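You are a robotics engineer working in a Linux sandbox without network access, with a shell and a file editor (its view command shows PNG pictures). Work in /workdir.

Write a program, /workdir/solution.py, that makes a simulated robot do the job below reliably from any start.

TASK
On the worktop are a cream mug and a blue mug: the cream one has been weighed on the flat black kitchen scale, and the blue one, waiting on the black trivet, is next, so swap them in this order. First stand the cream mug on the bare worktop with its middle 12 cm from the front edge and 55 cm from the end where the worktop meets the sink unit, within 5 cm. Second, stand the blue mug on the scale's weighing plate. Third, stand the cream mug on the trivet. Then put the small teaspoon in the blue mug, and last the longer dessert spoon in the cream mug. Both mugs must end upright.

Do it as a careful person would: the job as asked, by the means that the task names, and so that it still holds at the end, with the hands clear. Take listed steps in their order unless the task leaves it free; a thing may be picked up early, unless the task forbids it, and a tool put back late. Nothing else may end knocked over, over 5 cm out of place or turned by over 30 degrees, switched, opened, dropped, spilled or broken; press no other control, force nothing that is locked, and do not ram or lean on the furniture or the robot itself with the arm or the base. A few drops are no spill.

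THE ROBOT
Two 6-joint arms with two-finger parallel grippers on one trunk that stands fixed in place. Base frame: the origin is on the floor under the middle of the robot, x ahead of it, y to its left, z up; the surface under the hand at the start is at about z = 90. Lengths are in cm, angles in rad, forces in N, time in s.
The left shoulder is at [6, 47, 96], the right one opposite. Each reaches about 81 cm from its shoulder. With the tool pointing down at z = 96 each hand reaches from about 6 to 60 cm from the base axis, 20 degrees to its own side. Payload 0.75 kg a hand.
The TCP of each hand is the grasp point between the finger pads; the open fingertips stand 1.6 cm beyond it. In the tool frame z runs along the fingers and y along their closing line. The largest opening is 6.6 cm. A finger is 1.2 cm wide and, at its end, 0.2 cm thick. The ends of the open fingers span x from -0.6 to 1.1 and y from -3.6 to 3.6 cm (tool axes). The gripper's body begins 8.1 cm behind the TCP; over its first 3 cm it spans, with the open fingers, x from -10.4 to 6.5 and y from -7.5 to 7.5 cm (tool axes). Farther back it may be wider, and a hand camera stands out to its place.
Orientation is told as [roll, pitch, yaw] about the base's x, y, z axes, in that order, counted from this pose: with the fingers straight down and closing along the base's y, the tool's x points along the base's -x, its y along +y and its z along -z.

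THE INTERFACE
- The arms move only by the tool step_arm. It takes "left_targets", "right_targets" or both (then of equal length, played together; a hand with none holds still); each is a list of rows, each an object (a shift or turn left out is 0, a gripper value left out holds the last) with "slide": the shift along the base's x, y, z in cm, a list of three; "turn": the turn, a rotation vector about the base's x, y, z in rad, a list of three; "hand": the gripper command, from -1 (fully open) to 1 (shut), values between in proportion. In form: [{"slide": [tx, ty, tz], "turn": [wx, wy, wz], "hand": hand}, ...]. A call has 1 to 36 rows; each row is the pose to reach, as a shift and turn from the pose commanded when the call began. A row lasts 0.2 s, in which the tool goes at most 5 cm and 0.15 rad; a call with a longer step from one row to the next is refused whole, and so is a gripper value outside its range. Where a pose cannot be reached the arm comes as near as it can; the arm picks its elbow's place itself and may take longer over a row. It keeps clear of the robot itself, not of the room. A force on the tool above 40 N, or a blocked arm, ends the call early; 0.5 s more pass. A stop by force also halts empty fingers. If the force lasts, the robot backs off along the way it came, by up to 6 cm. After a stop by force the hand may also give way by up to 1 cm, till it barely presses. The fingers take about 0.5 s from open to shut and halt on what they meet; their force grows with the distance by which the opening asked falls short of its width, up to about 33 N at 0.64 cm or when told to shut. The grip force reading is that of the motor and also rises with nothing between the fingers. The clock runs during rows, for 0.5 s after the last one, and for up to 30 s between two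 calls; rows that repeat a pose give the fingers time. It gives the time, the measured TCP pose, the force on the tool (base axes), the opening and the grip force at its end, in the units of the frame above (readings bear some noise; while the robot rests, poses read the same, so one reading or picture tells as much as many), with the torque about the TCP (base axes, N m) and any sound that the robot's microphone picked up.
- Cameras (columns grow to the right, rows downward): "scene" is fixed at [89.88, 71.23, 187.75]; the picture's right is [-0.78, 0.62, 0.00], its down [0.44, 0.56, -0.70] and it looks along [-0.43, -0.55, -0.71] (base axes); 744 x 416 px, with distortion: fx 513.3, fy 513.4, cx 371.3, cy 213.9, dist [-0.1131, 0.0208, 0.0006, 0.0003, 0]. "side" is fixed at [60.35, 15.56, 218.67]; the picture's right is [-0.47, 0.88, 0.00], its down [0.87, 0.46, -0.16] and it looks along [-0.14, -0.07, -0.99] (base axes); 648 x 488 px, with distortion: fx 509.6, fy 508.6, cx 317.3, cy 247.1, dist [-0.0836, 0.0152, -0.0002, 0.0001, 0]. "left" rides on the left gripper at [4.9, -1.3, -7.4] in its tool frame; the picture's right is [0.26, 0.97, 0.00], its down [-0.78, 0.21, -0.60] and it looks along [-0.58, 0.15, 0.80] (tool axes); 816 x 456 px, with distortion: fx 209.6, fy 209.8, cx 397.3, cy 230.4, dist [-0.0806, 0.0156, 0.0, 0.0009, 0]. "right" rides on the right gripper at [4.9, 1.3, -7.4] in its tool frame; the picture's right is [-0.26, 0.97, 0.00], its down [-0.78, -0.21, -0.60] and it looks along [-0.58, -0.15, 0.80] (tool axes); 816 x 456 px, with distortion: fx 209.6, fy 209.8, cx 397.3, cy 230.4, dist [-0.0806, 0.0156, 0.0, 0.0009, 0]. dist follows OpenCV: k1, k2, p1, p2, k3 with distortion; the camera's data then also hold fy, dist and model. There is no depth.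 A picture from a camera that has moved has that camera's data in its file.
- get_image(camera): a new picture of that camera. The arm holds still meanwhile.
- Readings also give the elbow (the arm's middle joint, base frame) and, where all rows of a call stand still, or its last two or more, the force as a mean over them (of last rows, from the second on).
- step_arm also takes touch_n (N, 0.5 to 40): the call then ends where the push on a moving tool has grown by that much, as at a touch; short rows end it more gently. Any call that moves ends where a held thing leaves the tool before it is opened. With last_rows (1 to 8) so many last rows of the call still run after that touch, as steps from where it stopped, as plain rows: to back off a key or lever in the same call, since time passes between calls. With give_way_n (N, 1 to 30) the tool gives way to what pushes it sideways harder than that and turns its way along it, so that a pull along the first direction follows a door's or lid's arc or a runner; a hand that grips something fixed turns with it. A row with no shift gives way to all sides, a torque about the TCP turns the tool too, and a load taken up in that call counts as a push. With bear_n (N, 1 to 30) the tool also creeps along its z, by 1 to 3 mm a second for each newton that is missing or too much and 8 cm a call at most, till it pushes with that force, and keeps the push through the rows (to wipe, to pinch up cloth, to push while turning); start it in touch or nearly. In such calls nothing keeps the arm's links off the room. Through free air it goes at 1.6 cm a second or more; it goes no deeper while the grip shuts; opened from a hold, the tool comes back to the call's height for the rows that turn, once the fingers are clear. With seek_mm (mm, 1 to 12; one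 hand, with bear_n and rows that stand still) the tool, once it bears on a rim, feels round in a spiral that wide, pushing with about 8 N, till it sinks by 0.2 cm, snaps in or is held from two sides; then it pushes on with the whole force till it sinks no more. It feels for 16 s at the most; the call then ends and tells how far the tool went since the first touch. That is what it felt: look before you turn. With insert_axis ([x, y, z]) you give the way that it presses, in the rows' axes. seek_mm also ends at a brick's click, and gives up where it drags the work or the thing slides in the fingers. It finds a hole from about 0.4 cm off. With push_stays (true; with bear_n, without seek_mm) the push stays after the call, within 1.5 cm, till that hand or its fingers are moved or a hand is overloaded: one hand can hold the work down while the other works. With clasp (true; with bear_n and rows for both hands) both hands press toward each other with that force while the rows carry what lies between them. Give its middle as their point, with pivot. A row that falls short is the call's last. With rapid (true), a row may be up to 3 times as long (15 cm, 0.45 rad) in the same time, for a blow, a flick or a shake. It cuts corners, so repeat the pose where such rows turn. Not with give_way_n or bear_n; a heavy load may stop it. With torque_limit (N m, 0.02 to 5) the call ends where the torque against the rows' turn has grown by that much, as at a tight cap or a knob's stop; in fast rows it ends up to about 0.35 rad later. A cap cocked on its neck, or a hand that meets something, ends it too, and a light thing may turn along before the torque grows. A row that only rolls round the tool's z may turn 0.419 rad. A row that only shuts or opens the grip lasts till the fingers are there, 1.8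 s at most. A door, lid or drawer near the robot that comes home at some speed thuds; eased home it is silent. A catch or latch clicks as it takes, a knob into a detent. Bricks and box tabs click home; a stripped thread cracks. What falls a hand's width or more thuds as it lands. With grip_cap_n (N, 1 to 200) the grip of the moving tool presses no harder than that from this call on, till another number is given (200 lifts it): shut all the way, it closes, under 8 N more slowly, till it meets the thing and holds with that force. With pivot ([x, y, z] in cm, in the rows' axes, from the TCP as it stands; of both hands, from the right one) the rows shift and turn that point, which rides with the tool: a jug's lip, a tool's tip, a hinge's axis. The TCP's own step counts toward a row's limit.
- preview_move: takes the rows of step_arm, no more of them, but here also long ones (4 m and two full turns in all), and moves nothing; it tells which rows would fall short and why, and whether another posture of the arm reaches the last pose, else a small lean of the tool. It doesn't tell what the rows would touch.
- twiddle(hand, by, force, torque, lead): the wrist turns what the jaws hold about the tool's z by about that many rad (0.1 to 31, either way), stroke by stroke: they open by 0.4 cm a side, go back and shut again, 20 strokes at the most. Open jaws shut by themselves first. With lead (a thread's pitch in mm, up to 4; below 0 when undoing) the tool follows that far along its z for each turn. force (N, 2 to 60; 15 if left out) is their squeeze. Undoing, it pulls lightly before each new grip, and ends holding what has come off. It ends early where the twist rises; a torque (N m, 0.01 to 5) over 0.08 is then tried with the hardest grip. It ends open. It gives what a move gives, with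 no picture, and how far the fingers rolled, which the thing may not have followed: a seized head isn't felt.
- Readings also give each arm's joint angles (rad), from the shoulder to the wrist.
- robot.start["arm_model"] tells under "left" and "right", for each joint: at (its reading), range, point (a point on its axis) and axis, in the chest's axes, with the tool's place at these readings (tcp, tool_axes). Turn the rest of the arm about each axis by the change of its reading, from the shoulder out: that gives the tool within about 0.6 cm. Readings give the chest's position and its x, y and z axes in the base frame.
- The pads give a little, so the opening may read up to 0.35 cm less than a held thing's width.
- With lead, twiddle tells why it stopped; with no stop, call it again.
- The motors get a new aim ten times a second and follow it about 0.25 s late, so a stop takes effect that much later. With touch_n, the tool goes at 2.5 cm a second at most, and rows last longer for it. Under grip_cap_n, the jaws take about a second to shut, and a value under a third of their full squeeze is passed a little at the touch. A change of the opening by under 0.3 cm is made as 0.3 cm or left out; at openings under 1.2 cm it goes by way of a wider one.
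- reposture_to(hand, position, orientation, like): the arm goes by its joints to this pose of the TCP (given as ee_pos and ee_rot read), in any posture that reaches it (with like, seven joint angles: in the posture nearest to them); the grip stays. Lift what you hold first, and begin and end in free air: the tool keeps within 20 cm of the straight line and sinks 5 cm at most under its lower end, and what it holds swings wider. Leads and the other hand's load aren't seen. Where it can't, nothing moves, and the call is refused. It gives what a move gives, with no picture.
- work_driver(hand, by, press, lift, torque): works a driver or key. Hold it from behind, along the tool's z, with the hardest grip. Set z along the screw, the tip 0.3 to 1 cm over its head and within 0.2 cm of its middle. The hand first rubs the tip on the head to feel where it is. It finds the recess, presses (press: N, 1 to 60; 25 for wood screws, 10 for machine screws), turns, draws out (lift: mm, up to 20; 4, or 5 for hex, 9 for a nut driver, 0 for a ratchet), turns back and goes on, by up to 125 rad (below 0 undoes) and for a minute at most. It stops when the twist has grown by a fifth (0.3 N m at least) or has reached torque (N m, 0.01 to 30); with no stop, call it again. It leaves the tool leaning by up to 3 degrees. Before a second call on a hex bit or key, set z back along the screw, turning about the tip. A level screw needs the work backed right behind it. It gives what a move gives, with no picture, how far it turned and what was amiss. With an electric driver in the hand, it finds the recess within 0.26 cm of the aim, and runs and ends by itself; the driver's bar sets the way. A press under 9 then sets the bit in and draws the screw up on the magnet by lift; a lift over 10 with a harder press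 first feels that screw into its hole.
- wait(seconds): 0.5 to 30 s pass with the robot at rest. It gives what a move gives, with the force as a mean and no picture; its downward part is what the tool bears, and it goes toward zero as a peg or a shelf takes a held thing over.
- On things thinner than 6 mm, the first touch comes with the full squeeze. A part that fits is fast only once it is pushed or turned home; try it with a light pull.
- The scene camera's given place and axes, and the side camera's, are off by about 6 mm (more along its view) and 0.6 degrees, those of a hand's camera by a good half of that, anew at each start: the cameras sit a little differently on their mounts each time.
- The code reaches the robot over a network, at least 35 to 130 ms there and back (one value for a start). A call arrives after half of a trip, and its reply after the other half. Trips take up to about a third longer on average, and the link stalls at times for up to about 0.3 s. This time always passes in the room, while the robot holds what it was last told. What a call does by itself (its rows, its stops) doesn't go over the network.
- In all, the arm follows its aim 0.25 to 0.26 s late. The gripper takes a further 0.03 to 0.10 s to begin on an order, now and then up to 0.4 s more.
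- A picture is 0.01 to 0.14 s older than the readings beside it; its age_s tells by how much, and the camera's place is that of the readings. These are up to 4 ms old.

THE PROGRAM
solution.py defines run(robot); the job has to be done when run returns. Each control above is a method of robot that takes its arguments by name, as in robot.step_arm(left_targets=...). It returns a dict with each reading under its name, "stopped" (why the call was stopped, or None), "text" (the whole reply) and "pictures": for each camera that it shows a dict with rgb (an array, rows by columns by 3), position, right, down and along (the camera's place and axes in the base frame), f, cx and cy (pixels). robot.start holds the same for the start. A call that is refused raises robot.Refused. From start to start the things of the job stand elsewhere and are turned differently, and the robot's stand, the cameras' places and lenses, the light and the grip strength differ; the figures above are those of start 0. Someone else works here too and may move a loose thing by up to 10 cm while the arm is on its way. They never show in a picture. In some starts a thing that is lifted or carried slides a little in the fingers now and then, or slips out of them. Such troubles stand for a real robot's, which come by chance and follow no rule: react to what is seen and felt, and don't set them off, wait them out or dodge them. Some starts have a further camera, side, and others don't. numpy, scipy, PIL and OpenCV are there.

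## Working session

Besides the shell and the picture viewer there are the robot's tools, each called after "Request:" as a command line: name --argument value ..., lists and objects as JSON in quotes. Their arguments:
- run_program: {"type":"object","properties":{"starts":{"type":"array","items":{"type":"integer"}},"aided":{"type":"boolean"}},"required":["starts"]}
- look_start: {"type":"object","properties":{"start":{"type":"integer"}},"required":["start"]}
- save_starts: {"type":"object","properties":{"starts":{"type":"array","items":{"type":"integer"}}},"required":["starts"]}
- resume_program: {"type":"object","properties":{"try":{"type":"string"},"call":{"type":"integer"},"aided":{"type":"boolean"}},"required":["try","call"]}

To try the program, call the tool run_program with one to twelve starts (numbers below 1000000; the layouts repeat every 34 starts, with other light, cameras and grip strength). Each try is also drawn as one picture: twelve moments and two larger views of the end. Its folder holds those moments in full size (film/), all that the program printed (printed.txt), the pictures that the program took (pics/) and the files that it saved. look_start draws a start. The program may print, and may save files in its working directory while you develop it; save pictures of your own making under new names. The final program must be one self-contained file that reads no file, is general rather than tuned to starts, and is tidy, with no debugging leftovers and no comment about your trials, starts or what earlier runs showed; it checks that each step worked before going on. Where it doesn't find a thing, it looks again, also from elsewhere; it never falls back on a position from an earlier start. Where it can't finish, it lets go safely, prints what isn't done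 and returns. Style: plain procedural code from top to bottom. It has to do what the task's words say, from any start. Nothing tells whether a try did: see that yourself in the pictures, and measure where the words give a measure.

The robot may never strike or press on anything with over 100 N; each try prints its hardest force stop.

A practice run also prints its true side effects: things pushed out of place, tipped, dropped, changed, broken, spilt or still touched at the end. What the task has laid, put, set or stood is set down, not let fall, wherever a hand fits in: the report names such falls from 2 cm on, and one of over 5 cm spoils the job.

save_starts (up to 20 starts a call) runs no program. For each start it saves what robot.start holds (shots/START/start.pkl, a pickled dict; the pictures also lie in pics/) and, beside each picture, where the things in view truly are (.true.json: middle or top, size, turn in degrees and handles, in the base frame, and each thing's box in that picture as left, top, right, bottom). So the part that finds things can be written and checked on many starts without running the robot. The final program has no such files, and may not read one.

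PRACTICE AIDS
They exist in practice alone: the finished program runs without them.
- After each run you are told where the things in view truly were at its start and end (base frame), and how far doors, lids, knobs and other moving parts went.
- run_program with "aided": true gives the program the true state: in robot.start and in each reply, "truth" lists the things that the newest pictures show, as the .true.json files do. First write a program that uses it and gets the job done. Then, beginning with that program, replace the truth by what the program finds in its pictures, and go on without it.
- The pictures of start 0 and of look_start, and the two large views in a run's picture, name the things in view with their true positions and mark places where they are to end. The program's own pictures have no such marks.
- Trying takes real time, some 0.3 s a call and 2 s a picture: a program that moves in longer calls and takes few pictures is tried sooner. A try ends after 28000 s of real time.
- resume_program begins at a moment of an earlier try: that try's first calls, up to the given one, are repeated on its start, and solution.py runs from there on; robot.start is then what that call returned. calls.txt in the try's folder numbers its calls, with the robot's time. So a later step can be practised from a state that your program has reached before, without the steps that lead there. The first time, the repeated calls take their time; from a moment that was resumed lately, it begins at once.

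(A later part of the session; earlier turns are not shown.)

```bash
cd /workdir && cat src/d_see.py
```

```text
# ---------------------------------------------------------------- finding things in the pictures

def ball_points(balls):
    sphere = np.array([level(a) * np.cos(b) + UP * np.sin(b)
                       for a in np.arange(10) * np.pi / 5 for b in (-1.2, -0.6, 0, 0.6, 1.2)])
    balls = np.array(balls)
    return (balls[:, None, :3] + balls[:, None, 3:] * sphere).reshape(-1, 3)


def blank(view, mask, points):
    """Strike from a mask what the convex body with these points covers."""
    points = points[(points - view["position"]) @ view["axes"][2] > 0.2]
    if len(points) > 2:
        cv2.fillConvexPoly(mask, cv2.convexHull(project(view, points).astype(np.int32)), 0)


def prepared(world, view):
    """A view with a mask of what the robot leaves free, and with its brightness, yellowness and redness
    as measured against the worktop."""
    free = np.pad(np.ones(np.subtract(view["rgb"].shape[:2], 4), np.float32), 2)
    for hand, arm in world["arms"].items():
        position, rotation, _, points = true_chain(arm, arm["joints"], arm["grip"])
        for side in (1, -1):
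            finger = (np.linspace(*FINGER, 12).reshape(-1, 3) + [0, arm["opening"] / 2, 0]) * [1, side, 1]
            blank(view, free, finger @ rotation.T + position)
        if view.get("hand") != hand:
            blank(view, free, ball_points(balls_at(position, rotation)[:-2]))
            corners = [points[1] - 15 * UP, points[1], points[2], points[4], position - 12 * rotation[:, 2]]
            for a, b in zip(corners, corners[1:]):
                blank(view, free, ball_points([[*a, 6], [*b, 6]]))
    mix = np.array([[0.3, 0.5, 0.2], [0.5, 0.5, -1], [1, -1, 0]], np.float32)
    colour = np.log(blur(view["rgb"].astype(np.float32), 0.6) + 12) @ mix.T
    colour[..., 0] += 0.4 * np.clip((blur(view["rgb"].min(-1).astype(np.float32), 1.2) - 245) / 7, 0, 1)    # burnt out
    pixels = project(view, grid_of((34, 74, -40, 40), 1.0, TOP))
    worktop = sample(colour, pixels)[sample(free, pixels) > 0.5]
    if len(worktop) > 20:
        colour -= np.median(worktop[worktop[:, 0] >= np.percentile(worktop[:, 0], 30)], axis=0)
    return dict(view, free=free, colour=colour)


def steps_across(view, free, lines):
    """Mean change of colour from the right to the left of short lines in space, and whether each is in sight."""
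    pixels = project(view, lines)
    along = np.gradient(pixels, axis=-2)
    gap = 0.7 + 0.13 * view["focal"][0] / length(lines - view["position"])[..., None]
    normal = gap * along[..., ::-1] * [1, -1] / (length(along)[..., None] + 1e-6)
    steps = sample(view["colour"], pixels + normal) - sample(view["colour"], pixels - normal)
    return steps.mean(-2), sample(free, pixels).min(-1)


def sharpness(steps):
    """How plainly colour steps stand out from the grain, from 0 to 1."""
    strength = (steps ** 2) @ np.array([1 / 0.2, 1 / 0.06, 1 / 0.06], np.float32) ** 2
    return strength / (1 + strength)


def first_edge(views, lines):
    """The middle of the first of these parallel lines that shows as an edge along most of its length, or None."""
    steps, seen = zip(*(steps_across(view, view["free"], lines) for view in views))
    sharp = sharpness(1.5 * np.array(steps)) * seen
    pieces = maximum_filter1d(sharp, 5, axis=1).sum(0) / np.maximum(np.sum(seen, 0), 1)
    plain = np.minimum(pieces, 0.7).sum(1) / (np.max(seen, 0).sum(1) + 1)
    if plain.max() < 0.33:
        return None
    first = np.argmax(plain > 0.8 * plain.max())
    near = slice(max(first - 3, 0), first + 12)
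    return np.average(lines[near].mean((1, 2)), 0, sharp[:, near].sum((0, 2)) ** 3)


def locate_worktop(world, views):
    """Find the front edge of the worktop, and its end at the sink unit."""
    edge = first_edge(views, grid_of((AREA[0], 42, -48, 36), 0.2, TOP)[::-1].reshape(140, -1, 30, 3))
    if edge is None:
        return False
    lines = grid_of((0, 40, 26, AREA[3]), 0.2, TOP).swapaxes(0, 1).reshape(250, -1, 25, 3)
    end = first_edge(views, lines + [edge[0] + 1, 0, 0])
    if end is not None:
        world["edge"], world["end"] = edge[0], end[1]
    return end is not None


def free_of_mugs(world, view, names):
    """The mask of a view without what these mugs hide."""
    free = view["free"].copy()
    for mug in (world["things"][name] for name in names if name in world["things"]):
        ring = (MUG_RADIUS + 0.4) * level(np.arange(16) * np.pi / 8)
        blank(view, free, mug["at"] + np.r_[ring, ring + (MUG_HEIGHT + 0.4) * UP])
        blank(view, free, ball_points(mug_balls(mug)[1] + np.outer([-2, 2.5], [0, 0, 1, 0])))
    return free


def search_box(world):
    return np.round([world["edge"] - 1, world["edge"] - 1, AREA[2], world["end"]]) + [0, 49, 0, -2]


def placed(points, poses):
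    """Points turned by the yaw and moved to the x and y of each pose."""
    turned = np.einsum("nij,...j->n...i", turn(poses[:, 2:] * UP), points)
    return turned + at_height(poses, 0).reshape(-1, *[1] * (points.ndim - 1), 3)


def pose_of(thing):
    """Its x, y and yaw, as a list of one pose."""
    return at_height([thing["at"]], thing["yaw"])


def stand_outline(name):
    """The upper edge of the scale or the trivet as short lines, counterclockwise."""
    angles = np.linspace(0, 2 * np.pi, 80, endpoint=False)
    if name == "trivet":
        return (TRIVET_RADIUS * level(angles)).reshape(16, 5, 3)
    (x0, y0), (x1, y1) = SCALE_BODY
    corners = at_height([[x0, y0], [x1, y0], [x1, y1], [x0, y1], [x0, y0]], 0)
    return np.concatenate([np.linspace(a, b, 24)[2:-2] for a, b in zip(corners, corners[1:])]).reshape(16, 5, 3)


def locate_stand(world, name, views):
    """Find the scale or the trivet as a dark shape on the worktop, then fit its outline."""
    things, other = world["things"], STANDS[1 - STANDS.index(name)]
    outline = stand_outline(name) + (TOP + STAND_HEIGHT - 0.2) * UP
    outward = unit(np.cross(np.gradient(outline, axis=1), UP))
    masks = [free_of_mugs(world, view, MUGS) for view in views]

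    def darkness(poses):
        total = 0
        for view, free in zip(views, masks):
            inner, outer = (project(view, placed((outline + gap * outward)[:, 2], poses)) for gap in (-1.5, 2.5))
            darker = sample(view["colour"], outer)[..., 0] - sample(view["colour"], inner)[..., 0]
            total = total + ((np.tanh(darker / 0.5) - 0.4) * sample(free, inner) * sample(free, outer)).sum(1)
        return total

    def edges(poses):
        rim, sums = placed(outline, poses), []
        for view, free in zip(views, masks):
            steps, seen = steps_across(view, free, rim)
            seen = seen * (gap_to_stand(world, other, rim[:, :, 2]) > 2)
            sums.append([(sharpness(0.7 * steps) * seen).sum(1), seen.sum(1)])
        sharp, seen = np.sum(sums, axis=0)
        return sharp / (seen + 3)

    def fit(poses):
        return edges(poses) + 0.1 / (1 + length(poses[:, :2] - before[:2]) ** 2)

    before = pose_of(things[name])[0]
    poses = grid_of((-12, 12, -12, 12), 1.2, 0).reshape(-1, 3) + before
    poses = poses[gap_to_stand(world, other, poses) > 5]
    best, score = climb(fit, [before, *poses[np.argsort(-darkness(poses))[:10]]], [0.6, 0.6, 0.06], 6, 60)
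    DBG.append((name, best, score))
    if score > 0.42:
        things[name] = {"at": at_height(best, TOP + STAND_HEIGHT), "yaw": best[2]}
    return score > 0.42


def feet_at(world, places):
    """Where the feet of mugs at these level places would be: on a stand or on the worktop."""
    places = at_height(places, TOP)
    gaps = [gap_to_stand(world, name, places) if name in world["things"] else -np.ones(len(places)) for name in STANDS]
    return places + np.outer(np.min(gaps, axis=0) < 0, STAND_HEIGHT * UP)


def mug_tint(view, name):
    """How much each pixel has the colour of a mug, from 0 to 1."""
    bright, yellow, red = np.moveaxis(view["colour"], -1, 0)
    cream = np.minimum(np.maximum((yellow - np.clip(red, -0.03, 0) - 0.04) / 0.13, (bright - 0.2) / 0.3),
                       (bright + 0.9) / 0.4)
    return np.clip(cream if name == "cream mug" else (-yellow - 0.1) / 0.3, 0, 1)


def round_mugs(view, feet, around, radius, height):
    """Points round upright mugs. around is -1 to 1 over the wall that faces the camera, and 1 to 3 behind."""
    toward = (view["position"] - feet).reshape(-1, *[1] * np.ndim(around), 3)
    half = np.arccos(np.minimum(MUG_RADIUS / length(toward[..., :2]), 0.99))
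    angle = np.arctan2(toward[..., 1], toward[..., 0]) + np.where(around <= 1, around * half,
                                                                   half + (around - 1) * (np.pi - half))
    return view["position"] - toward + radius[..., None] * level(angle) + height[..., None] * UP


def mug_colouring(view, tint, free, feet):
    """Mean tint on the walls of mugs at these feet and just round them, and how much of the wall shows."""
    around, height = np.meshgrid(np.linspace(-0.7, 0.7, 4), [1.2, 3.5, 6, 8.3])
    wall = project(view, round_mugs(view, feet, around.ravel(), np.array(MUG_RADIUS), height.ravel()))
    around, height = np.array([[-1, -1, -1, -0.4, 0.4, 1, 1, 1, 1.6, 2, 2.4], [8, 4, 0, 0, 0, 0, 4, 8, 9.5, 9.5, 9.5]])
    halo = project(view, round_mugs(view, feet, around, np.array(MUG_RADIUS + 1.2), height))
    toward = view["position"] - feet - MUG_HEIGHT * UP
    seen = sample(free, wall) * (length(toward[:, :2]) / length(toward))[:, None]
    return (sample(tint, wall) * seen).mean(1), (sample(tint, halo) * sample(free, halo)).mean(1), seen.mean(1)


def mug_edges(view, free, feet):
    """Summed sharpness of the outlines of mugs at these feet, and how much of the outlines shows."""
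    rise, sweep, ones = np.linspace(0.6, 9.3, 15), np.linspace(-0.93, 0.93, 15), np.ones(15)
    around, radius, height = np.array([
        [-ones, MUG_RADIUS * ones, rise], [ones, MUG_RADIUS * ones, rise], [sweep, (MUG_RADIUS - 0.1) * ones, 0.2 * ones],
        [sweep + 2, MUG_RADIUS * ones, MUG_HEIGHT * ones],
        [sweep, (MUG_RADIUS - 0.3) * ones, MUG_HEIGHT * ones]]).swapaxes(0, 1).reshape(3, 15, 5)
    steps, seen = steps_across(view, free, round_mugs(view, feet, around, radius, height))
    return (sharpness(0.6 * steps) * seen).sum(1), seen.sum(1)


def handle_heading(world, views, tints, masks, foot, before):
    """The heading at which a mug's handle shows. Where it is hidden, the nearest to that known before, or None."""
    yaws = np.arange(72) * np.pi / 36
    loop = np.array([[4.9, 0, 8.0], [5.7, 0, 7.7], [6.4, 0, 6.9], [6.9, 0, 5.4], [6.5, 0, 3.8], [5.5, 0, 2.4]])
    points = placed(loop, np.c_[np.tile(foot[:2], (72, 1)), yaws]) + foot[2] * UP
    score, ring = 0, (MUG_RADIUS + 0.2) * level(yaws)
    for view, tint, free in zip(views, tints, masks):
        beside, rays = free.copy(), points - view["position"]
        blank(view, beside, foot + np.r_[ring - MUG_HEIGHT * UP, ring + MUG_HEIGHT * UP])
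        across = unit(np.cross(rays, np.gradient(points, axis=1)))
        pixels = project(view, points + np.multiply.outer([0, 1.3, -1.3], across))
        seen = (sample(beside, pixels)[0] * sample(free, pixels).min(0)
                * (on_worktop(view["position"], rays)[..., 0] > world["edge"] + 1))
        on, left, right = sample(tint * beside, pixels)
        score = score + np.maximum(((on - 0.15 - 0.8 * np.maximum(left, right)) * seen).sum(1), -0.4)
    score = (score + np.roll(score, 1) + np.roll(score, -1)) / 3
    if not before:
        return wrap(yaws[np.argmax(score)]) if score.max() > 0.8 else None
    trust = 1.6 if length((foot - before["at"])[:2]) < 3 else 0.6
    return wrap(yaws[np.argmax(score + trust * np.cos(yaws - before["yaw"]))])


def locate_mug(world, name, views):
    """Find an upright mug by its colour, then fit its outline."""
    things, other = world["things"], MUGS[1 - MUGS.index(name)]
    tints, masks = [mug_tint(view, name) for view in views], [view["free"] for view in views]

    def colouring(feet, tints=tints):
        wall, halo, seen = np.array([mug_colouring(*seen, feet) for seen in zip(views, tints, masks)]).swapaxes(0, 1)
        return (wall - halo * seen).sum(0) / (seen.sum(0) + 0.15)

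    def fit(places):
        feet = feet_at(world, places)
        sharp, seen = np.sum([mug_edges(view, free, feet) for view, free in zip(views, masks)], axis=0)
        return sharp / (seen + 2) + 0.4 * colouring(feet)

    feet = feet_at(world, grid_of(search_box(world), 1.0, TOP).reshape(-1, 3))
    feet = feet[np.argsort(-colouring(feet))[:40]]
    if other in things:
        in_front = [length(things[other]["at"] - view["position"]) < length(feet[0] - view["position"]) for view in views]
        masks = [free_of_mugs(world, view, [other] if hides else []) for view, hides in zip(views, in_front)]
    before = things.get(name)
    place, score = climb(fit, np.r_[feet, [before["at"] if before else feet[0]]][:, :2], [0.4, 0.4], 6, 80)
    foot = feet_at(world, [place])[0]
    own, foreign = (colouring(foot[None], [mug_tint(view, mug) for view in views])[0] for mug in (name, other))
    DBG.append((name, foot, score, own, foreign))
    if score < 0.66 or own < max(foreign, 0) + (0.03 if name == "cream mug" else 0.32):
        return False
    yaw = handle_heading(world, views, tints, masks, foot, before)
    if yaw is not None:
        things[name] = {"at": foot, "yaw": yaw}
    return yaw is not None


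def spoon_shape(along, aside, beyond=0.0):
    """Points of a spoon of unit length whose handle runs from the tip of the bowl along x.

    aside is 0 on its spine and 1 or -1 on its outline; beyond lies farther out by that much.
    """
    half = np.interp(along, [0, 0.015, 0.04, 0.1, 0.18, 0.25, 0.3, 0.36, 0.75],
                     [0, 0.034, 0.055, 0.09, 0.103, 0.09, 0.06, 0.014, 0.028])
    height = np.interp(along, [0, 0.3, 0.45, 0.7, 1], [0.07, 0.06, 0.095, 0.07, 0.015])
    return np.stack([along, aside * (half + beyond), height], -1)


def laid(shape, ends):
    """The points of a shape for spoons that lie between these ends: x and y of the tip, x and y of the other end."""
    along = at_height(ends[:, 2:] - ends[:, :2], 0)
    axes = np.stack([along, np.cross(UP, along), np.outer(length(along), UP)], 1)
    return np.einsum("nij,...i->n...j", axes, shape) + at_height(ends, TOP).reshape(-1, *[1] * (shape.ndim - 1), 3)


def oddness(world, view, free):
    """Maps, 1 cm over the worktop, of how much it differs from its surroundings (0 to 1), and where it is bare."""
    grid = grid_of(search_box(world), CELL / 2, TOP + 1)
    pixels = project(view, grid)
    colour = cv2.resize(sample(view["colour"], pixels), None, fx=0.5, fy=0.5, interpolation=cv2.INTER_AREA)[..., :2]
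    dark = cv2.dilate(cv2.erode((colour[..., 0] < -0.7).astype(np.uint8), np.ones((23, 23))), np.ones((29, 29)))
    rays = grid[::2, ::2] - view["position"]
    bare = (sample(free, pixels[::2, ::2]) * (dark == 0) * (length(rays) < 52)
            * (on_worktop(view["position"], rays)[..., 0] > world["edge"] + 0.5)).astype(np.float32)
    colour, weight = blur(colour, 0.7), bare
    for reach in np.array([4, 2.5, 2]) / CELL:
        ground = blur(colour * weight[..., None], reach) / (blur(weight, reach)[..., None] + 1e-4)
        strength = length((colour - ground) / np.float32([0.28, 0.04])) ** 2
        weight = bare / (1 + strength) ** 3
    return np.pad(np.dstack([bare * strength / (1 + strength), bare])[1:-1, 1:-1], [(1, 1), (1, 1), (0, 0)])


def best_spoon(world, view, free):
    """The ends of the plainest spoon in a hand's view, and whether it is plain enough and wholly in sight."""
    chart, corner = oddness(world, view, free), search_box(world)[::2]
    along = np.r_[np.linspace(0.04, 0.29, 6), np.linspace(0.38, 0.97, 12)]
    tips = np.array([[x, y, z] for x, z in ((0.04, 0.07), (0.97, 0.02)) for y in (-0.014, 0, 0.014)])
    on = np.r_[spoon_shape(along, 0.5), spoon_shape(along, -0.5), tips]
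    off = np.r_[spoon_shape(along, 1, 0.025), spoon_shape(along, -1, 0.025), tips * [1.15, 1, 1] - [0.075, 0, 0]]
    along = np.r_[np.linspace(0, 0.32, 24), np.linspace(0.37, 0.99, 36)].reshape(10, 6)
    outline = np.r_[spoon_shape(along, 1), spoon_shape(along, -1)]
    past_end = grid_of((1.03, 1.19, -0.06, 0.06), 0.04, 0.04).reshape(-1, 3)

    def charted(shape, ends):
        cells = (on_worktop(view["position"] - UP, laid(shape, ends) - view["position"]) - corner) / CELL - 0.5
        return np.moveaxis(sample(chart, cells[..., ::-1]), -1, 0)

    def contrast(ends):
        (odd_on, bare_on), (odd_off, bare_off) = charted(on, ends), charted(off, ends)
        return (odd_on * bare_off - odd_off * bare_on).mean(1)

    def fit(ends):
        steps, seen = steps_across(view, free, laid(outline, ends))
        score = contrast(ends) + (sharpness(0.7 * steps) * seen).mean(1) - 0.6 * charted(past_end, ends)[0].mean(1)
        return score * (length(ends[:, 2:] - ends[:, :2]) / 16) ** 0.25

    blobs = blur(chart[..., 0], 0.8 / CELL)[::4, ::4]
    peaks = np.column_stack(np.unravel_index(np.argsort(-blobs, axis=None)[:50], blobs.shape))
    bowls = (4 * peaks + 0.5) * CELL + corner
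    ways = np.concatenate([size * level(np.arange(0, 6.28, 0.06))[:, :2] for size in SPOONS.values()])
    ends = (np.tile(bowls, 2)[:, None] + np.c_[-0.17 * ways, 0.83 * ways]).reshape(-1, 4)
    best, score = climb(fit, ends[np.argsort(-contrast(ends))[:30]], [0.6] * 4, 8)
    in_sight = sample(view["free"], project(view, laid(np.array([past_end, past_end - [1.1, 0, 0]]), best[None])))
    DBG.append(("spoon", best, score, in_sight.mean(-1).min(), length(best[2:] - best[:2])))
    return best, score > 0.72 and in_sight.mean(-1).min() > 0.4


def locate_spoon(world, name, views):
    """Find a spoon that lies on the worktop near a hand's camera. Its length tells it from the other."""
    things, along = world["things"], np.linspace(-0.05, 1.1, 20)
    for view in (view for view in views if "hand" in view):
        free = free_of_mugs(world, view, MUGS)
        for stand in STANDS:
            rim = placed(stand_outline(stand).reshape(-1, 3) * 1.04, pose_of(things[stand]))[0]
            blank(view, free, np.r_[rim + TOP * UP, rim + (TOP + STAND_HEIGHT) * UP])
        for _ in SPOONS:
            ends, plain = best_spoon(world, view, free)
            way = ends[2:] - ends[:2]
            if plain and abs(length(way) - SPOONS[name]) < 2:
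                tip = ends[:2] + way * 0.3 * (1 - SPOONS[name] / length(way))
                things[name] = {"at": at_height(tip, TOP), "yaw": np.arctan2(way[1], way[0])}
                return True
            blank(view, free, laid(np.r_[spoon_shape(along, 1, 0.05), spoon_shape(along, -1, 0.05)], ends[None])[0])
    return False


def spoon_shows_in(world, name, view):
    """Whether a thin handle shows inside a mug, and goes on over the far half of its rim."""
    mouth = world["things"][name]["at"] + MUG_HEIGHT * UP
    away = mouth - view["position"]
    heights = np.r_[np.linspace(-5, -0.6, 12), np.linspace(0.7, 3.8, 12)].reshape(6, 4, 1)

    def ridge(leans):
        leans = np.tanh(leans) * [1.35, 0.25, 0.3] + [np.arctan2(away[1], away[0]), 0.4, 0]
        outward = level(leans[:, 0])
        slope = (UP + leans[:, 1:2] * outward + leans[:, 2:] * np.cross(UP, outward))[:, None, None]
        points = mouth + (MUG_RADIUS - 0.6) * outward[:, None, None] + heights * slope
        rays = points - view["position"]
        across = unit(np.cross(rays, slope))
        left, on, right = (sample(view["colour"], project(view, points + gap * across)).mean(2)
                           for gap in (-0.6, 0, 0.6))
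        sharp = np.minimum(sharpness(1.5 * (on - left)), sharpness(1.5 * (on - right)))
        radius = length(rays * away[2] / rays[..., 2:] - away)
        seen = np.where(heights[..., 0] > 0, radius > MUG_RADIUS + 0.2, radius < MUG_RADIUS - 0.5)
        sharp *= (seen * sample(view["free"], project(view, points))).min(-1) * (((on - left) * (on - right)).sum(-1) > 0)
        return sharp[:, :3].max(1) * sharp[:, 3:].mean(1)

    DBG.append((name, 0, climb(ridge, np.outer(np.linspace(-2, 2, 80), [1, 0, 0]), [0.07, 0.7, 0.7], 4, 300)[1]))
    return climb(ridge, np.outer(np.linspace(-2, 2, 80), [1, 0, 0]), [0.07, 0.7, 0.7], 4, 300)[1] > 0.5


def locate(world, name, views):
    """Look for a thing in these views and note where it is. Tells whether it was found."""
    if name == "worktop":
        return locate_worktop(world, views)
    return (locate_mug if name in MUGS else locate_stand if name in STANDS else locate_spoon)(world, name, views)
```

```bash
cd /workdir && cat src/e_job.py
```

```text
# ---------------------------------------------------------------- keeping clear

def balls_at(position, rotation):
    return np.c_[GRIPPER[:, :3] @ rotation.T + position, GRIPPER[:, 3]]


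def mug_balls(mug):
    body = mug["at"] + UP * MUG_HEIGHT / 2
    return np.array([[*body, MUG_RADIUS], [*(body + (MUG_HANDLE - 2) * level(mug["yaw"])), 2.0]])


def gap_to_mugs(world, balls, but=None):
    """The least distance from balls to the standing mugs and their handles."""
    gaps = []
    for name in set(MUGS) - {but}:
        for *middle, radius in mug_balls(world["things"][name]):
            beside = length(balls[:, :2] - middle[:2]) - radius
            above = balls[:, 2] - middle[2] - MUG_HEIGHT / 2
            gaps.append(np.where(above > 0, np.hypot(np.maximum(beside, 0), above), beside) - balls[:, 3])
    return np.min(gaps)


def gap_to_stand(world, name, points):
    """Level distance from points to the scale or the trivet; negative over it."""
    stand = world["things"][name]
    local = ((points - stand["at"]) @ turn(UP * stand["yaw"]))[..., :2]
    if name == "trivet":
        return length(local) - TRIVET_RADIUS
    beyond = np.maximum(SCALE_BODY[0] - local, local - SCALE_BODY[1])
    return length(np.maximum(beyond, 0)) + np.minimum(beyond.max(-1), 0)


def free_worktop(world, name):
    """Places on a grid over the worktop, and how much bare room a mug would have round it at each."""
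    things = world["things"]
    places = grid_of((world["edge"], world["edge"] + 42, world["end"] - 88, world["end"]), 0.5, TOP).reshape(-1, 3)
    gaps = [places[:, 0] - world["edge"], world["end"] - places[:, 1],
            gap_to_stand(world, "scale", places), gap_to_stand(world, "trivet", places)]
    gaps += [length((places - things[other]["at"])[:, :2]) - MUG_HANDLE - 2 for other in set(MUGS) - {name}]
    for spoon, size in SPOONS.items():
        for share in np.linspace(0.1, 1, 10) if spoon in things else ():
            part = things[spoon]["at"] + share * size * level(things[spoon]["yaw"])
            gaps.append(length((places - part)[:, :2]) - size * (0.1 if share < 0.35 else 0.035))
    return places, np.min(gaps, axis=0) - MUG_RADIUS


def raised(arm, position, rotation, z):
    """The point at height z over a position, drawn back toward the shoulder as far as the reach demands."""
    for back in range(0, 40, 2):
        point = at_height(position - back * level(heading_to(arm, position)), max(z, position[2]))
        if posture(arm, point, rotation)[1] < 0.6:
            break
    return point


def travel(world, hand, position, rotation):
    """Move an empty hand to a pose, over the top of everything unless the way is short."""
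    arm = world["arms"][hand]
    here, facing_now = pose(arm)
    if length((position - here)[:2]) > 5 or length(turn_of(rotation @ facing_now.T)) > 0.4:
        if here[2] < SAFE_HEIGHT - 1:
            move(world, hand, raised(arm, here, facing_now, SAFE_HEIGHT), facing_now)
        if position[2] < SAFE_HEIGHT - 1:
            move(world, hand, raised(arm, position, rotation, SAFE_HEIGHT), rotation)
    move(world, hand, position, rotation, within=0.5)


def rest(world, hand):
    """Take a hand out of the way, to its own side."""
    arm = world["arms"][hand]
    position = at_height(arm["shoulder"] + [25, 0, 0], SAFE_HEIGHT + 2)
    if length(pose(arm)[0] - position) > 4:
        travel(world, hand, position, facing(arm, position, 0.0))


def other_hand(hand):
    return HANDS[1 - HANDS.index(hand)]


def nearer_first(world, point):
    return sorted(HANDS, key=lambda hand: reach_to(world["arms"][hand], point))


def aim_camera(world, hand, point, distance, tilt):
    """Stand a hand at the safe height, this far short of a point and facing it."""
    arm = world["arms"][hand]
    reach = np.clip(reach_to(arm, point) - distance, 18, 42 + 18 * np.sin(tilt))
    position = at_height(arm["shoulder"] + reach * level(heading_to(arm, point)), SAFE_HEIGHT)
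    travel(world, hand, position, facing(arm, position, tilt))


def search(world, name, views):
    """Look for a thing in these views, else near where it was last, else all over the worktop."""
    lookouts = list(at_height([(x, y) for x in (34, 44, 54) for y in (-34, 34, -17, 17, 0, -51)], TOP))
    if name in world["things"]:
        last = world["things"][name]
        last = last["at"] + SPOONS.get(name, 0) / 2 * level(last["yaw"])
        lookouts = sorted([last, *lookouts], key=lambda lookout: length(lookout - last))
    while not (views and locate(world, name, views)):
        if not lookouts:
            return False
        hand = nearer_first(world, lookouts[0])[0]
        rest(world, other_hand(hand))
        aim_camera(world, hand, lookouts.pop(0), 8 if name in SPOONS else 15, 0.25)
        views = [look(world, hand)] if name in SPOONS else look_round(world, hand)
    return True


def find(world, names, views):
    for name in names:
        if not search(world, name, views):
            raise Trouble(f"the {name} cannot be found")


def survey(world, views):
    """Find the worktop and the things on it, in the first views and from nearer by."""
    find(world, ["worktop"], views)
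    for hand, y in zip(HANDS, (16, -26)):
        aim_camera(world, hand, at_height([world["edge"] + 10, y], TOP), 8, 0.2)
        views = [*views, look(world, hand)]
    find(world, MUGS, views)
    for stand, mug in zip(STANDS, MUGS):
        world["things"][stand] = dict(world["things"][mug], yaw=0.0)
    find(world, [*STANDS, *MUGS], views)
    find(world, SPOONS, views[::-1])


# ---------------------------------------------------------------- moving a mug

def rim_pinch(arm, foot, tilt, side):
    """Pose of a tool that leans by tilt and pinches the rim at one side of a mug standing on foot."""
    depth = np.interp(tilt, [0.5, 0.8], [3.0, 2.1])
    near, far = -0.7 / np.cos(tilt), depth * np.sin(tilt) + 0.5 * np.cos(tilt)
    offset = (np.sqrt((MUG_RADIUS - MUG_WALL) ** 2 - (far - near) ** 2 / 4) + MUG_RADIUS) / 2
    heading = heading_to(arm, foot) + side * np.arcsin(offset / reach_to(arm, foot))
    along = level(heading) * np.sin(tilt) - UP * np.cos(tilt)
    position = (foot + UP * MUG_HEIGHT + side * offset * level(heading + np.pi / 2)
                - (far + near) / 2 * level(heading) + (depth - FINGERTIP) * along)
    return position, facing(arm, position, tilt)


def can_pinch(world, hand, name, foot, tilt, side):
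    position, rotation = rim_pinch(world["arms"][hand], foot, tilt, side)
    return (can_reach(world["arms"][hand], position + 3 * UP, rotation)
            and gap_to_mugs(world, balls_at(position, rotation), name) > 0.5)


def can_take(world, hand, name, tilt, side):
    """Whether a mug can be pinched so where it stands, clear of its handle."""
    mug = world["things"][name]
    apart = wrap(heading_to(world["arms"][hand], mug["at"]) + side * np.pi / 2 - mug["yaw"])
    return abs(apart) > 1.1 and can_pinch(world, hand, name, mug["at"], tilt, side)


def off_parking(world, name, feet):
    """How far the middle of a mug at these feet is from its place on the worktop."""
    middle = feet + MUG_MIDDLE * level(world["things"][name]["yaw"])
    return length(middle[..., :2] - [world["edge"] + PARKING[0], world["end"] - PARKING[1]])


def place_for(world, name, stand):
    """Where the foot of a mug is to go: the middle of a stand, or bare worktop as near the goal as there is room."""
    if stand:
        return world["things"][stand]["at"]
    places, room = free_worktop(world, name)
    distance = off_parking(world, name, places)
    best = np.argmax(np.minimum(room, 1.8) - 0.5 * distance - 10 * np.maximum(distance - 3.3, 0))
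    if room[best] < 0.3:
        raise Trouble("the place on the worktop is not free")
    return places[best]


def plan_carry(world, name, stand):
    """Hand, tilt and side of the most upright pinch that reaches a mug and its place, and the shift from that place.

    A far place on a stand is taken a little toward the arm. If no arm reaches both, the shift leads to
    a bare spot from which the other arm can go on.
    """
    mug, goal = world["things"][name], place_for(world, name, stand)
    pinches = [(hand, tilt, side) for tilt in np.radians(np.arange(16, 56, 3)) for hand in nearer_first(world, goal)
               for side in (1, -1) if can_take(world, hand, name, tilt, side)]
    for hand, tilt, side in pinches:
        for slack in (0, np.interp(tilt, [0.55, 0.85], [0, 3.4]) if stand else 0):
            shift = -slack * level(heading_to(world["arms"][hand], goal))
            if can_pinch(world, hand, name, goal + shift, tilt, side):
                return hand, tilt, side, shift
    places, room = free_worktop(world, name)
    places = places[room > 3]
    farthest = np.max([length(places[:, :2] - arm["shoulder"][:2]) for arm in world["arms"].values()], axis=0)
    for place in places[np.argsort(farthest + 0.3 * length(places - mug["at"]))[:200:20]]:
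        for hand, tilt, side in pinches:
            if length(place - mug["at"]) > 5 and can_pinch(world, hand, name, place, tilt, side):
                return hand, tilt, side, place - goal
    raise Trouble(f"the {name} is out of reach")


def hover(arm, position):
    """A point from which the hand's camera sees the whole of the mug that it would pinch at position."""
    return position + 6 * UP - 4 * level(heading_to(arm, position))


def pinch_rim(world, hand, name, tilt, side):
    """Take hold of a mug, unless it turns out not to stand where it did. Tells whether it is held."""
    arm, planned = world["arms"][hand], world["things"][name]
    position, rotation = rim_pinch(arm, planned["at"], tilt, side)
    set_opening(world, hand, FULL_OPENING)
    travel(world, hand, hover(arm, position), rotation)
    for height in (3, 0):
        if not (locate(world, name, [look(world, hand)]) or locate(world, name, look_round(world, hand))):
            return False
        mug = world["things"][name]
        if length(mug["at"] - planned["at"]) > 1.5 or abs(wrap(mug["yaw"] - planned["yaw"])) > 0.5:
            return False
        position, rotation = rim_pinch(arm, mug["at"], tilt, side)
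        if height:
            move(world, hand, position + height * UP, rotation, 2, within=0.3)
    set_opening(world, hand, 3.2)
    move(world, hand, position, rotation, 1.5, free=False)
    if pose(arm)[0][2] < position[2] + 1.2:
        if length(pose(arm)[0] - position) > 0.35:
            move(world, hand, position, rotation, 1.5)
        grasp(world, hand)
        if holds(arm) and arm["opening"] > MUG_WALL / 2:
            return True
    else:
        mug["yaw"] = wrap(heading_to(arm, position) + side * np.pi / 2)      # a finger may have met the handle
    let_go(world, hand)
    return False


def let_go(world, hand):
    """Open the fingers on a rim gently and lift them out of the mug."""
    arm = world["arms"][hand]
    position, rotation = pose(arm)
    ease(world, hand)
    set_opening(world, hand, 1.3, 1.8, 2.4, 3.2)
    arm["load"] = 0.0
    move(world, hand, position + 3.5 * UP, rotation, 1.5)
    set_opening(world, hand, FULL_OPENING)
    move(world, hand, hover(arm, position), rotation)


def put_back(world, hand):
    """Set down what a hand still holds where it was taken, and open the hand."""
    arm = world["arms"][hand]
    if holds(arm):
        position, rotation = arm["taken at"]
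        travel(world, hand, position + 3 * UP, rotation)
        move(world, hand, position, rotation, 1.0, free=False)
        let_go(world, hand)
    set_opening(world, hand, FULL_OPENING)


def way_for_mug(world, name, start, goal):
    """Places for a carried mug's foot to pass: low, and round the other mug; over it only if there is no other way."""
    start, goal = at_height(start, CARRYING_HEIGHT), at_height(goal, CARRYING_HEIGHT)
    across = np.cross(UP, goal - start) / max(length(goal - start), 1)
    balls = mug_balls(dict(world["things"][name], at=np.zeros(3)))
    needed = min(2.0, *(gap_to_mugs(world, balls + [*end, 0], name) - 0.5 for end in (start, goal)))
    for detour in (0, 3, -3, 6, -6, 10, -10, 14, -14):
        middle = (start + goal) / 2 + detour * across
        feet = np.r_[np.linspace(start, middle, 8), np.linspace(middle, goal, 8)]
        if middle[0] > world["edge"] + 5 and min(gap_to_mugs(world, balls + [*foot, 0], name) for foot in feet) > needed:
            return [start, middle, goal] if detour else [start, goal]
    return [start + MUG_HEIGHT * UP, goal + MUG_HEIGHT * UP, goal]


def carry_mug(world, hand, name, stand, tilt, side, shift):
    """Carry the held mug to its place and set it down there. It ends early if the mug slips out."""
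    arm, mug = world["arms"][hand], world["things"][name]
    arm["load"], here = 1.0, mug["at"]
    extra = pose(arm)[0][2] - rim_pinch(arm, here, tilt, side)[0][2]

    def bring(foot, speed, **options):
        position, rotation = rim_pinch(arm, foot + extra * UP, tilt, side)
        position = raised(arm, position, rotation, position[2])
        return not move(world, hand, position, rotation, speed, **options) and holds(arm)

    goal = place_for(world, name, stand) + shift
    for _ in range(3):
        if not all(bring(foot, 2.0) for foot in way_for_mug(world, name, here, goal)):
            break
        here, yaw = goal, mug["yaw"] + heading_to(arm, goal) - heading_to(arm, mug["at"])
        world["things"][name] = {"at": at_height(here, CARRYING_HEIGHT), "yaw": yaw}
        if stand and locate(world, stand, look_round(world, hand)):
            goal = place_for(world, name, stand) + shift
        if length(goal - here) < 1 or length(here - mug["at"]) < 0.1:
            bring(here - 0.6 * UP, 1.0, free=False)
            break
        if not can_pinch(world, hand, name, goal, tilt, side):
            goal = mug["at"]
    world["things"][name] = dict(world["things"][name], at=here)
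    let_go(world, hand)


def stands_right(world, name, stand, tolerance):
    foot = world["things"][name]["at"]
    if stand:
        return length(foot - world["things"][stand]["at"]) < tolerance
    return foot[2] < TOP + 0.5 and off_parking(world, name, foot) < tolerance


def stand_mug(world, name, stand, tolerance=4.2):
    """See to it that a mug stands on the scale or the trivet, or with no stand at its place on the worktop."""
    hands = []
    for _ in range(8):
        find(world, [*STANDS, *MUGS], look_round(world, *hands))
        if stands_right(world, name, stand, tolerance):
            return
        hand, tilt, side, shift = plan_carry(world, name, stand)
        rest(world, other_hand(hand))
        if pinch_rim(world, hand, name, tilt, side):
            carry_mug(world, hand, name, stand, tilt, side, shift)
        hands = [hand]
    raise Trouble(f"the {name} does not get to its place")


# ---------------------------------------------------------------- moving a spoon

def handle_pinches(spoon):
    """Poses that pinch a lying spoon's handle with the bowl on the camera's side, the most upright first."""
    along, across = level(spoon["yaw"]), level(spoon["yaw"] + np.pi / 2)
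    leans = [(a, b, twist) for a in (0, 0.2, -0.2, 0.4, -0.4) for b in (0, 0.18, -0.18, 0.35, -0.35)
             for twist in (0, 0.16, -0.16)]
    for a, b, twist in sorted(leans, key=lambda lean: np.abs(lean) @ [1, 2, 1]):
        z = unit(a * along + b * across - UP)
        y = unit(np.cross(z, -level(spoon["yaw"] + twist)))
        tips = spoon["at"] + SPOON_GRIP * along + UP * (0.4 * abs(a) + abs(b))
        yield tips - FINGERTIP * z, np.column_stack([np.cross(y, z), y, z])


def spoon_in_tool(spoon, position, rotation):
    """Where the tip of the bowl is in the tool once the fingers have shut on the handle at this pose."""
    return (spoon["at"] + 0.7 * UP - position) @ rotation * [1, 0, 1]


def dip_poses(world, hand, mug, tip):
    """Rotation of a tool from which the held spoon hangs down, and its positions over and in a mug; or None."""
    arm, floor = world["arms"][hand], world["things"][mug]["at"] + MUG_FLOOR * UP
    upright = np.pi / 2 - np.arctan2(tip[2] - 0.9, tip[0])
    for tilt in upright + np.array([-0.15, 0, -0.3, 0.15, 0.3]):
        rotation = facing(arm, floor, tilt)
        inside = floor - rotation @ tip
        over = inside + (MUG_HEIGHT - MUG_FLOOR + 3.5) * UP
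        if tilt < 1.9 and can_reach(arm, over, rotation) and gap_to_mugs(world, balls_at(inside, rotation), mug) > 0.5:
            return rotation, over, inside
    return None


def plan_spoon(world, name, mug):
    """A hand and a pinch that can both take a spoon and put it in the mug."""
    spoon = world["things"][name]
    for hand in nearer_first(world, spoon["at"]):
        for position, rotation in handle_pinches(spoon):
            if (gap_to_mugs(world, balls_at(position, rotation)) > 1.0
                    and all(can_reach(world["arms"][hand], position + z * UP, rotation) for z in (0, 4))
                    and dip_poses(world, hand, mug, spoon_in_tool(spoon, position, rotation))):
                return hand, position, rotation
    raise Trouble(f"the {name} is out of reach")


def pinch_handle(world, hand, name, position, rotation):
    """Take hold of a spoon at this pose, unless it turns out not to lie where it did. Tells whether it is held."""
    arm, planned = world["arms"][hand], world["things"][name]
    rest(world, other_hand(hand))
    set_opening(world, hand, FULL_OPENING)
    travel(world, hand, position + rotation @ [5, 0, -11], rotation)
    if not locate(world, name, [look(world, hand)]):
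        return False
    spoon = world["things"][name]
    shift = spoon["at"] - planned["at"] + SPOON_GRIP * (level(spoon["yaw"]) - level(planned["yaw"]))
    if length(shift) > 1.5 or abs(wrap(spoon["yaw"] - planned["yaw"])) > 0.2:
        return False
    set_opening(world, hand, 3.2)
    move(world, hand, position + shift + 1.5 * UP, rotation, 1.5, within=0.3)
    move(world, hand, position + shift - 0.25 * UP, rotation, 1.0, free=False)
    ease(world, hand, 0.25)
    grasp(world, hand)
    if holds_handle(arm):
        arm["spoon"] = spoon_in_tool(spoon, *pose(arm))
        return True
    set_opening(world, hand, 3.2)
    move(world, hand, position + 4 * UP, rotation, 1.5)
    return False


def dip_spoon(world, hand, mug):
    """Carry the held spoon to the mug and stand it in there, or else lay it back. Tells whether it got there."""
    arm, watcher, things = world["arms"][hand], other_hand(hand), world["things"]
    position, rotation = pose(arm)

    def bring(*poses):
        return all(not move(world, hand, *goal, 2.5) and holds_handle(arm) for goal in poses)

    going = bring((position + 3 * UP, rotation), (raised(arm, position, rotation, TOP + 15), rotation))
    for _ in range(4):
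        poses, planned = dip_poses(world, hand, mug, arm["spoon"]), things[mug]["at"]
        if not going or not poses:
            break
        hanging, over, inside = poses
        near = over - 8 * level(heading_to(arm, over))
        aim_camera(world, watcher, planned, 24, 0.85)
        going = bring((near, facing(arm, near, 1.2)), (over, hanging))
        if going and locate(world, mug, look_round(world, watcher)) and length(things[mug]["at"] - planned) < 1.5:
            shift = things[mug]["at"] - planned
            move(world, hand, over + shift, hanging, 1.5, within=0.3)
            move(world, hand, inside + shift, hanging, 1.5, free=False)
            locate(world, mug, [look(world, watcher)])
            if length(things[mug]["at"] - planned - shift) < 2.5:
                release_spoon(world, hand)
                return True
            going = bring((over + shift, hanging))
        rest(world, hand)
        find(world, [*STANDS, *MUGS], look_round(world, watcher))
    put_back(world, hand)
    return False


def release_spoon(world, hand):
    """Open the fingers slowly and draw them back."""
    position, rotation = pose(world["arms"][hand])
    set_opening(world, hand, 1.3, 2, 3, 4, 5, FULL_OPENING)
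    move(world, hand, position - 10 * rotation[:, 2] + 3 * UP, rotation, 1.5)


def spoon_is_in(world, hand, mug):
    """Look into a mug, with one hand after the other if need be."""
    for looker in (hand, other_hand(hand)):
        rest(world, other_hand(looker))
        for distance in (14, 6):
            aim_camera(world, looker, world["things"][mug]["at"], distance, 0.6)
            view = look(world, looker)
            if locate(world, mug, [view]) and spoon_shows_in(world, mug, view):
                return True
    return False


def put_spoon(world, name, mug):
    """See to it that a spoon stands in a mug."""
    hand, dipped = HANDS[0], False
    for _ in range(12):
        if not search(world, name, []):
            if dipped:
                print(f"The {name} was let go in the {mug} and lies nowhere else, but does not show there.")
            elif not spoon_is_in(world, hand, mug):
                raise Trouble(f"the {name} cannot be found")
            break
        hand, position, rotation = plan_spoon(world, name, mug)
        if pinch_handle(world, hand, name, position, rotation):
            dipped = dip_spoon(world, hand, mug)
            if dipped and spoon_is_in(world, hand, mug):
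                break
    else:
        raise Trouble(f"the {name} does not get into the {mug}")
    del world["things"][name]


def check_mugs(world):
    """Put back a mug that has been moved off its stand since."""
    for hand in HANDS:
        rest(world, hand)
    stand_mug(world, "blue mug", "scale", 5.0)
    stand_mug(world, "cream mug", "trivet", 5.0)


def run(robot):
    world, views = set_up(robot)
    steps = [("finding the things", survey, views),
             ("standing the cream mug on the worktop", stand_mug, "cream mug", None),
             ("standing the blue mug on the scale", stand_mug, "blue mug", "scale"),
             ("standing the cream mug on the trivet", stand_mug, "cream mug", "trivet"),
             ("putting the teaspoon in the blue mug", put_spoon, "teaspoon", "blue mug"),
             ("putting the dessert spoon in the cream mug", put_spoon, "dessert spoon", "cream mug"),
             ("checking that the mugs still stand right", check_mugs)]
    try:
        while steps:
            _, action, *arguments = steps[0]
            action(world, *arguments)
            steps.pop(0)
    except (Trouble, robot.Refused) as trouble:
        print(f"Not done, as {trouble}:", "; ".join(words for words, *_ in steps))
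        for hand in HANDS:
            put_back(world, hand)
    for hand in HANDS:
        rest(world, hand)
```

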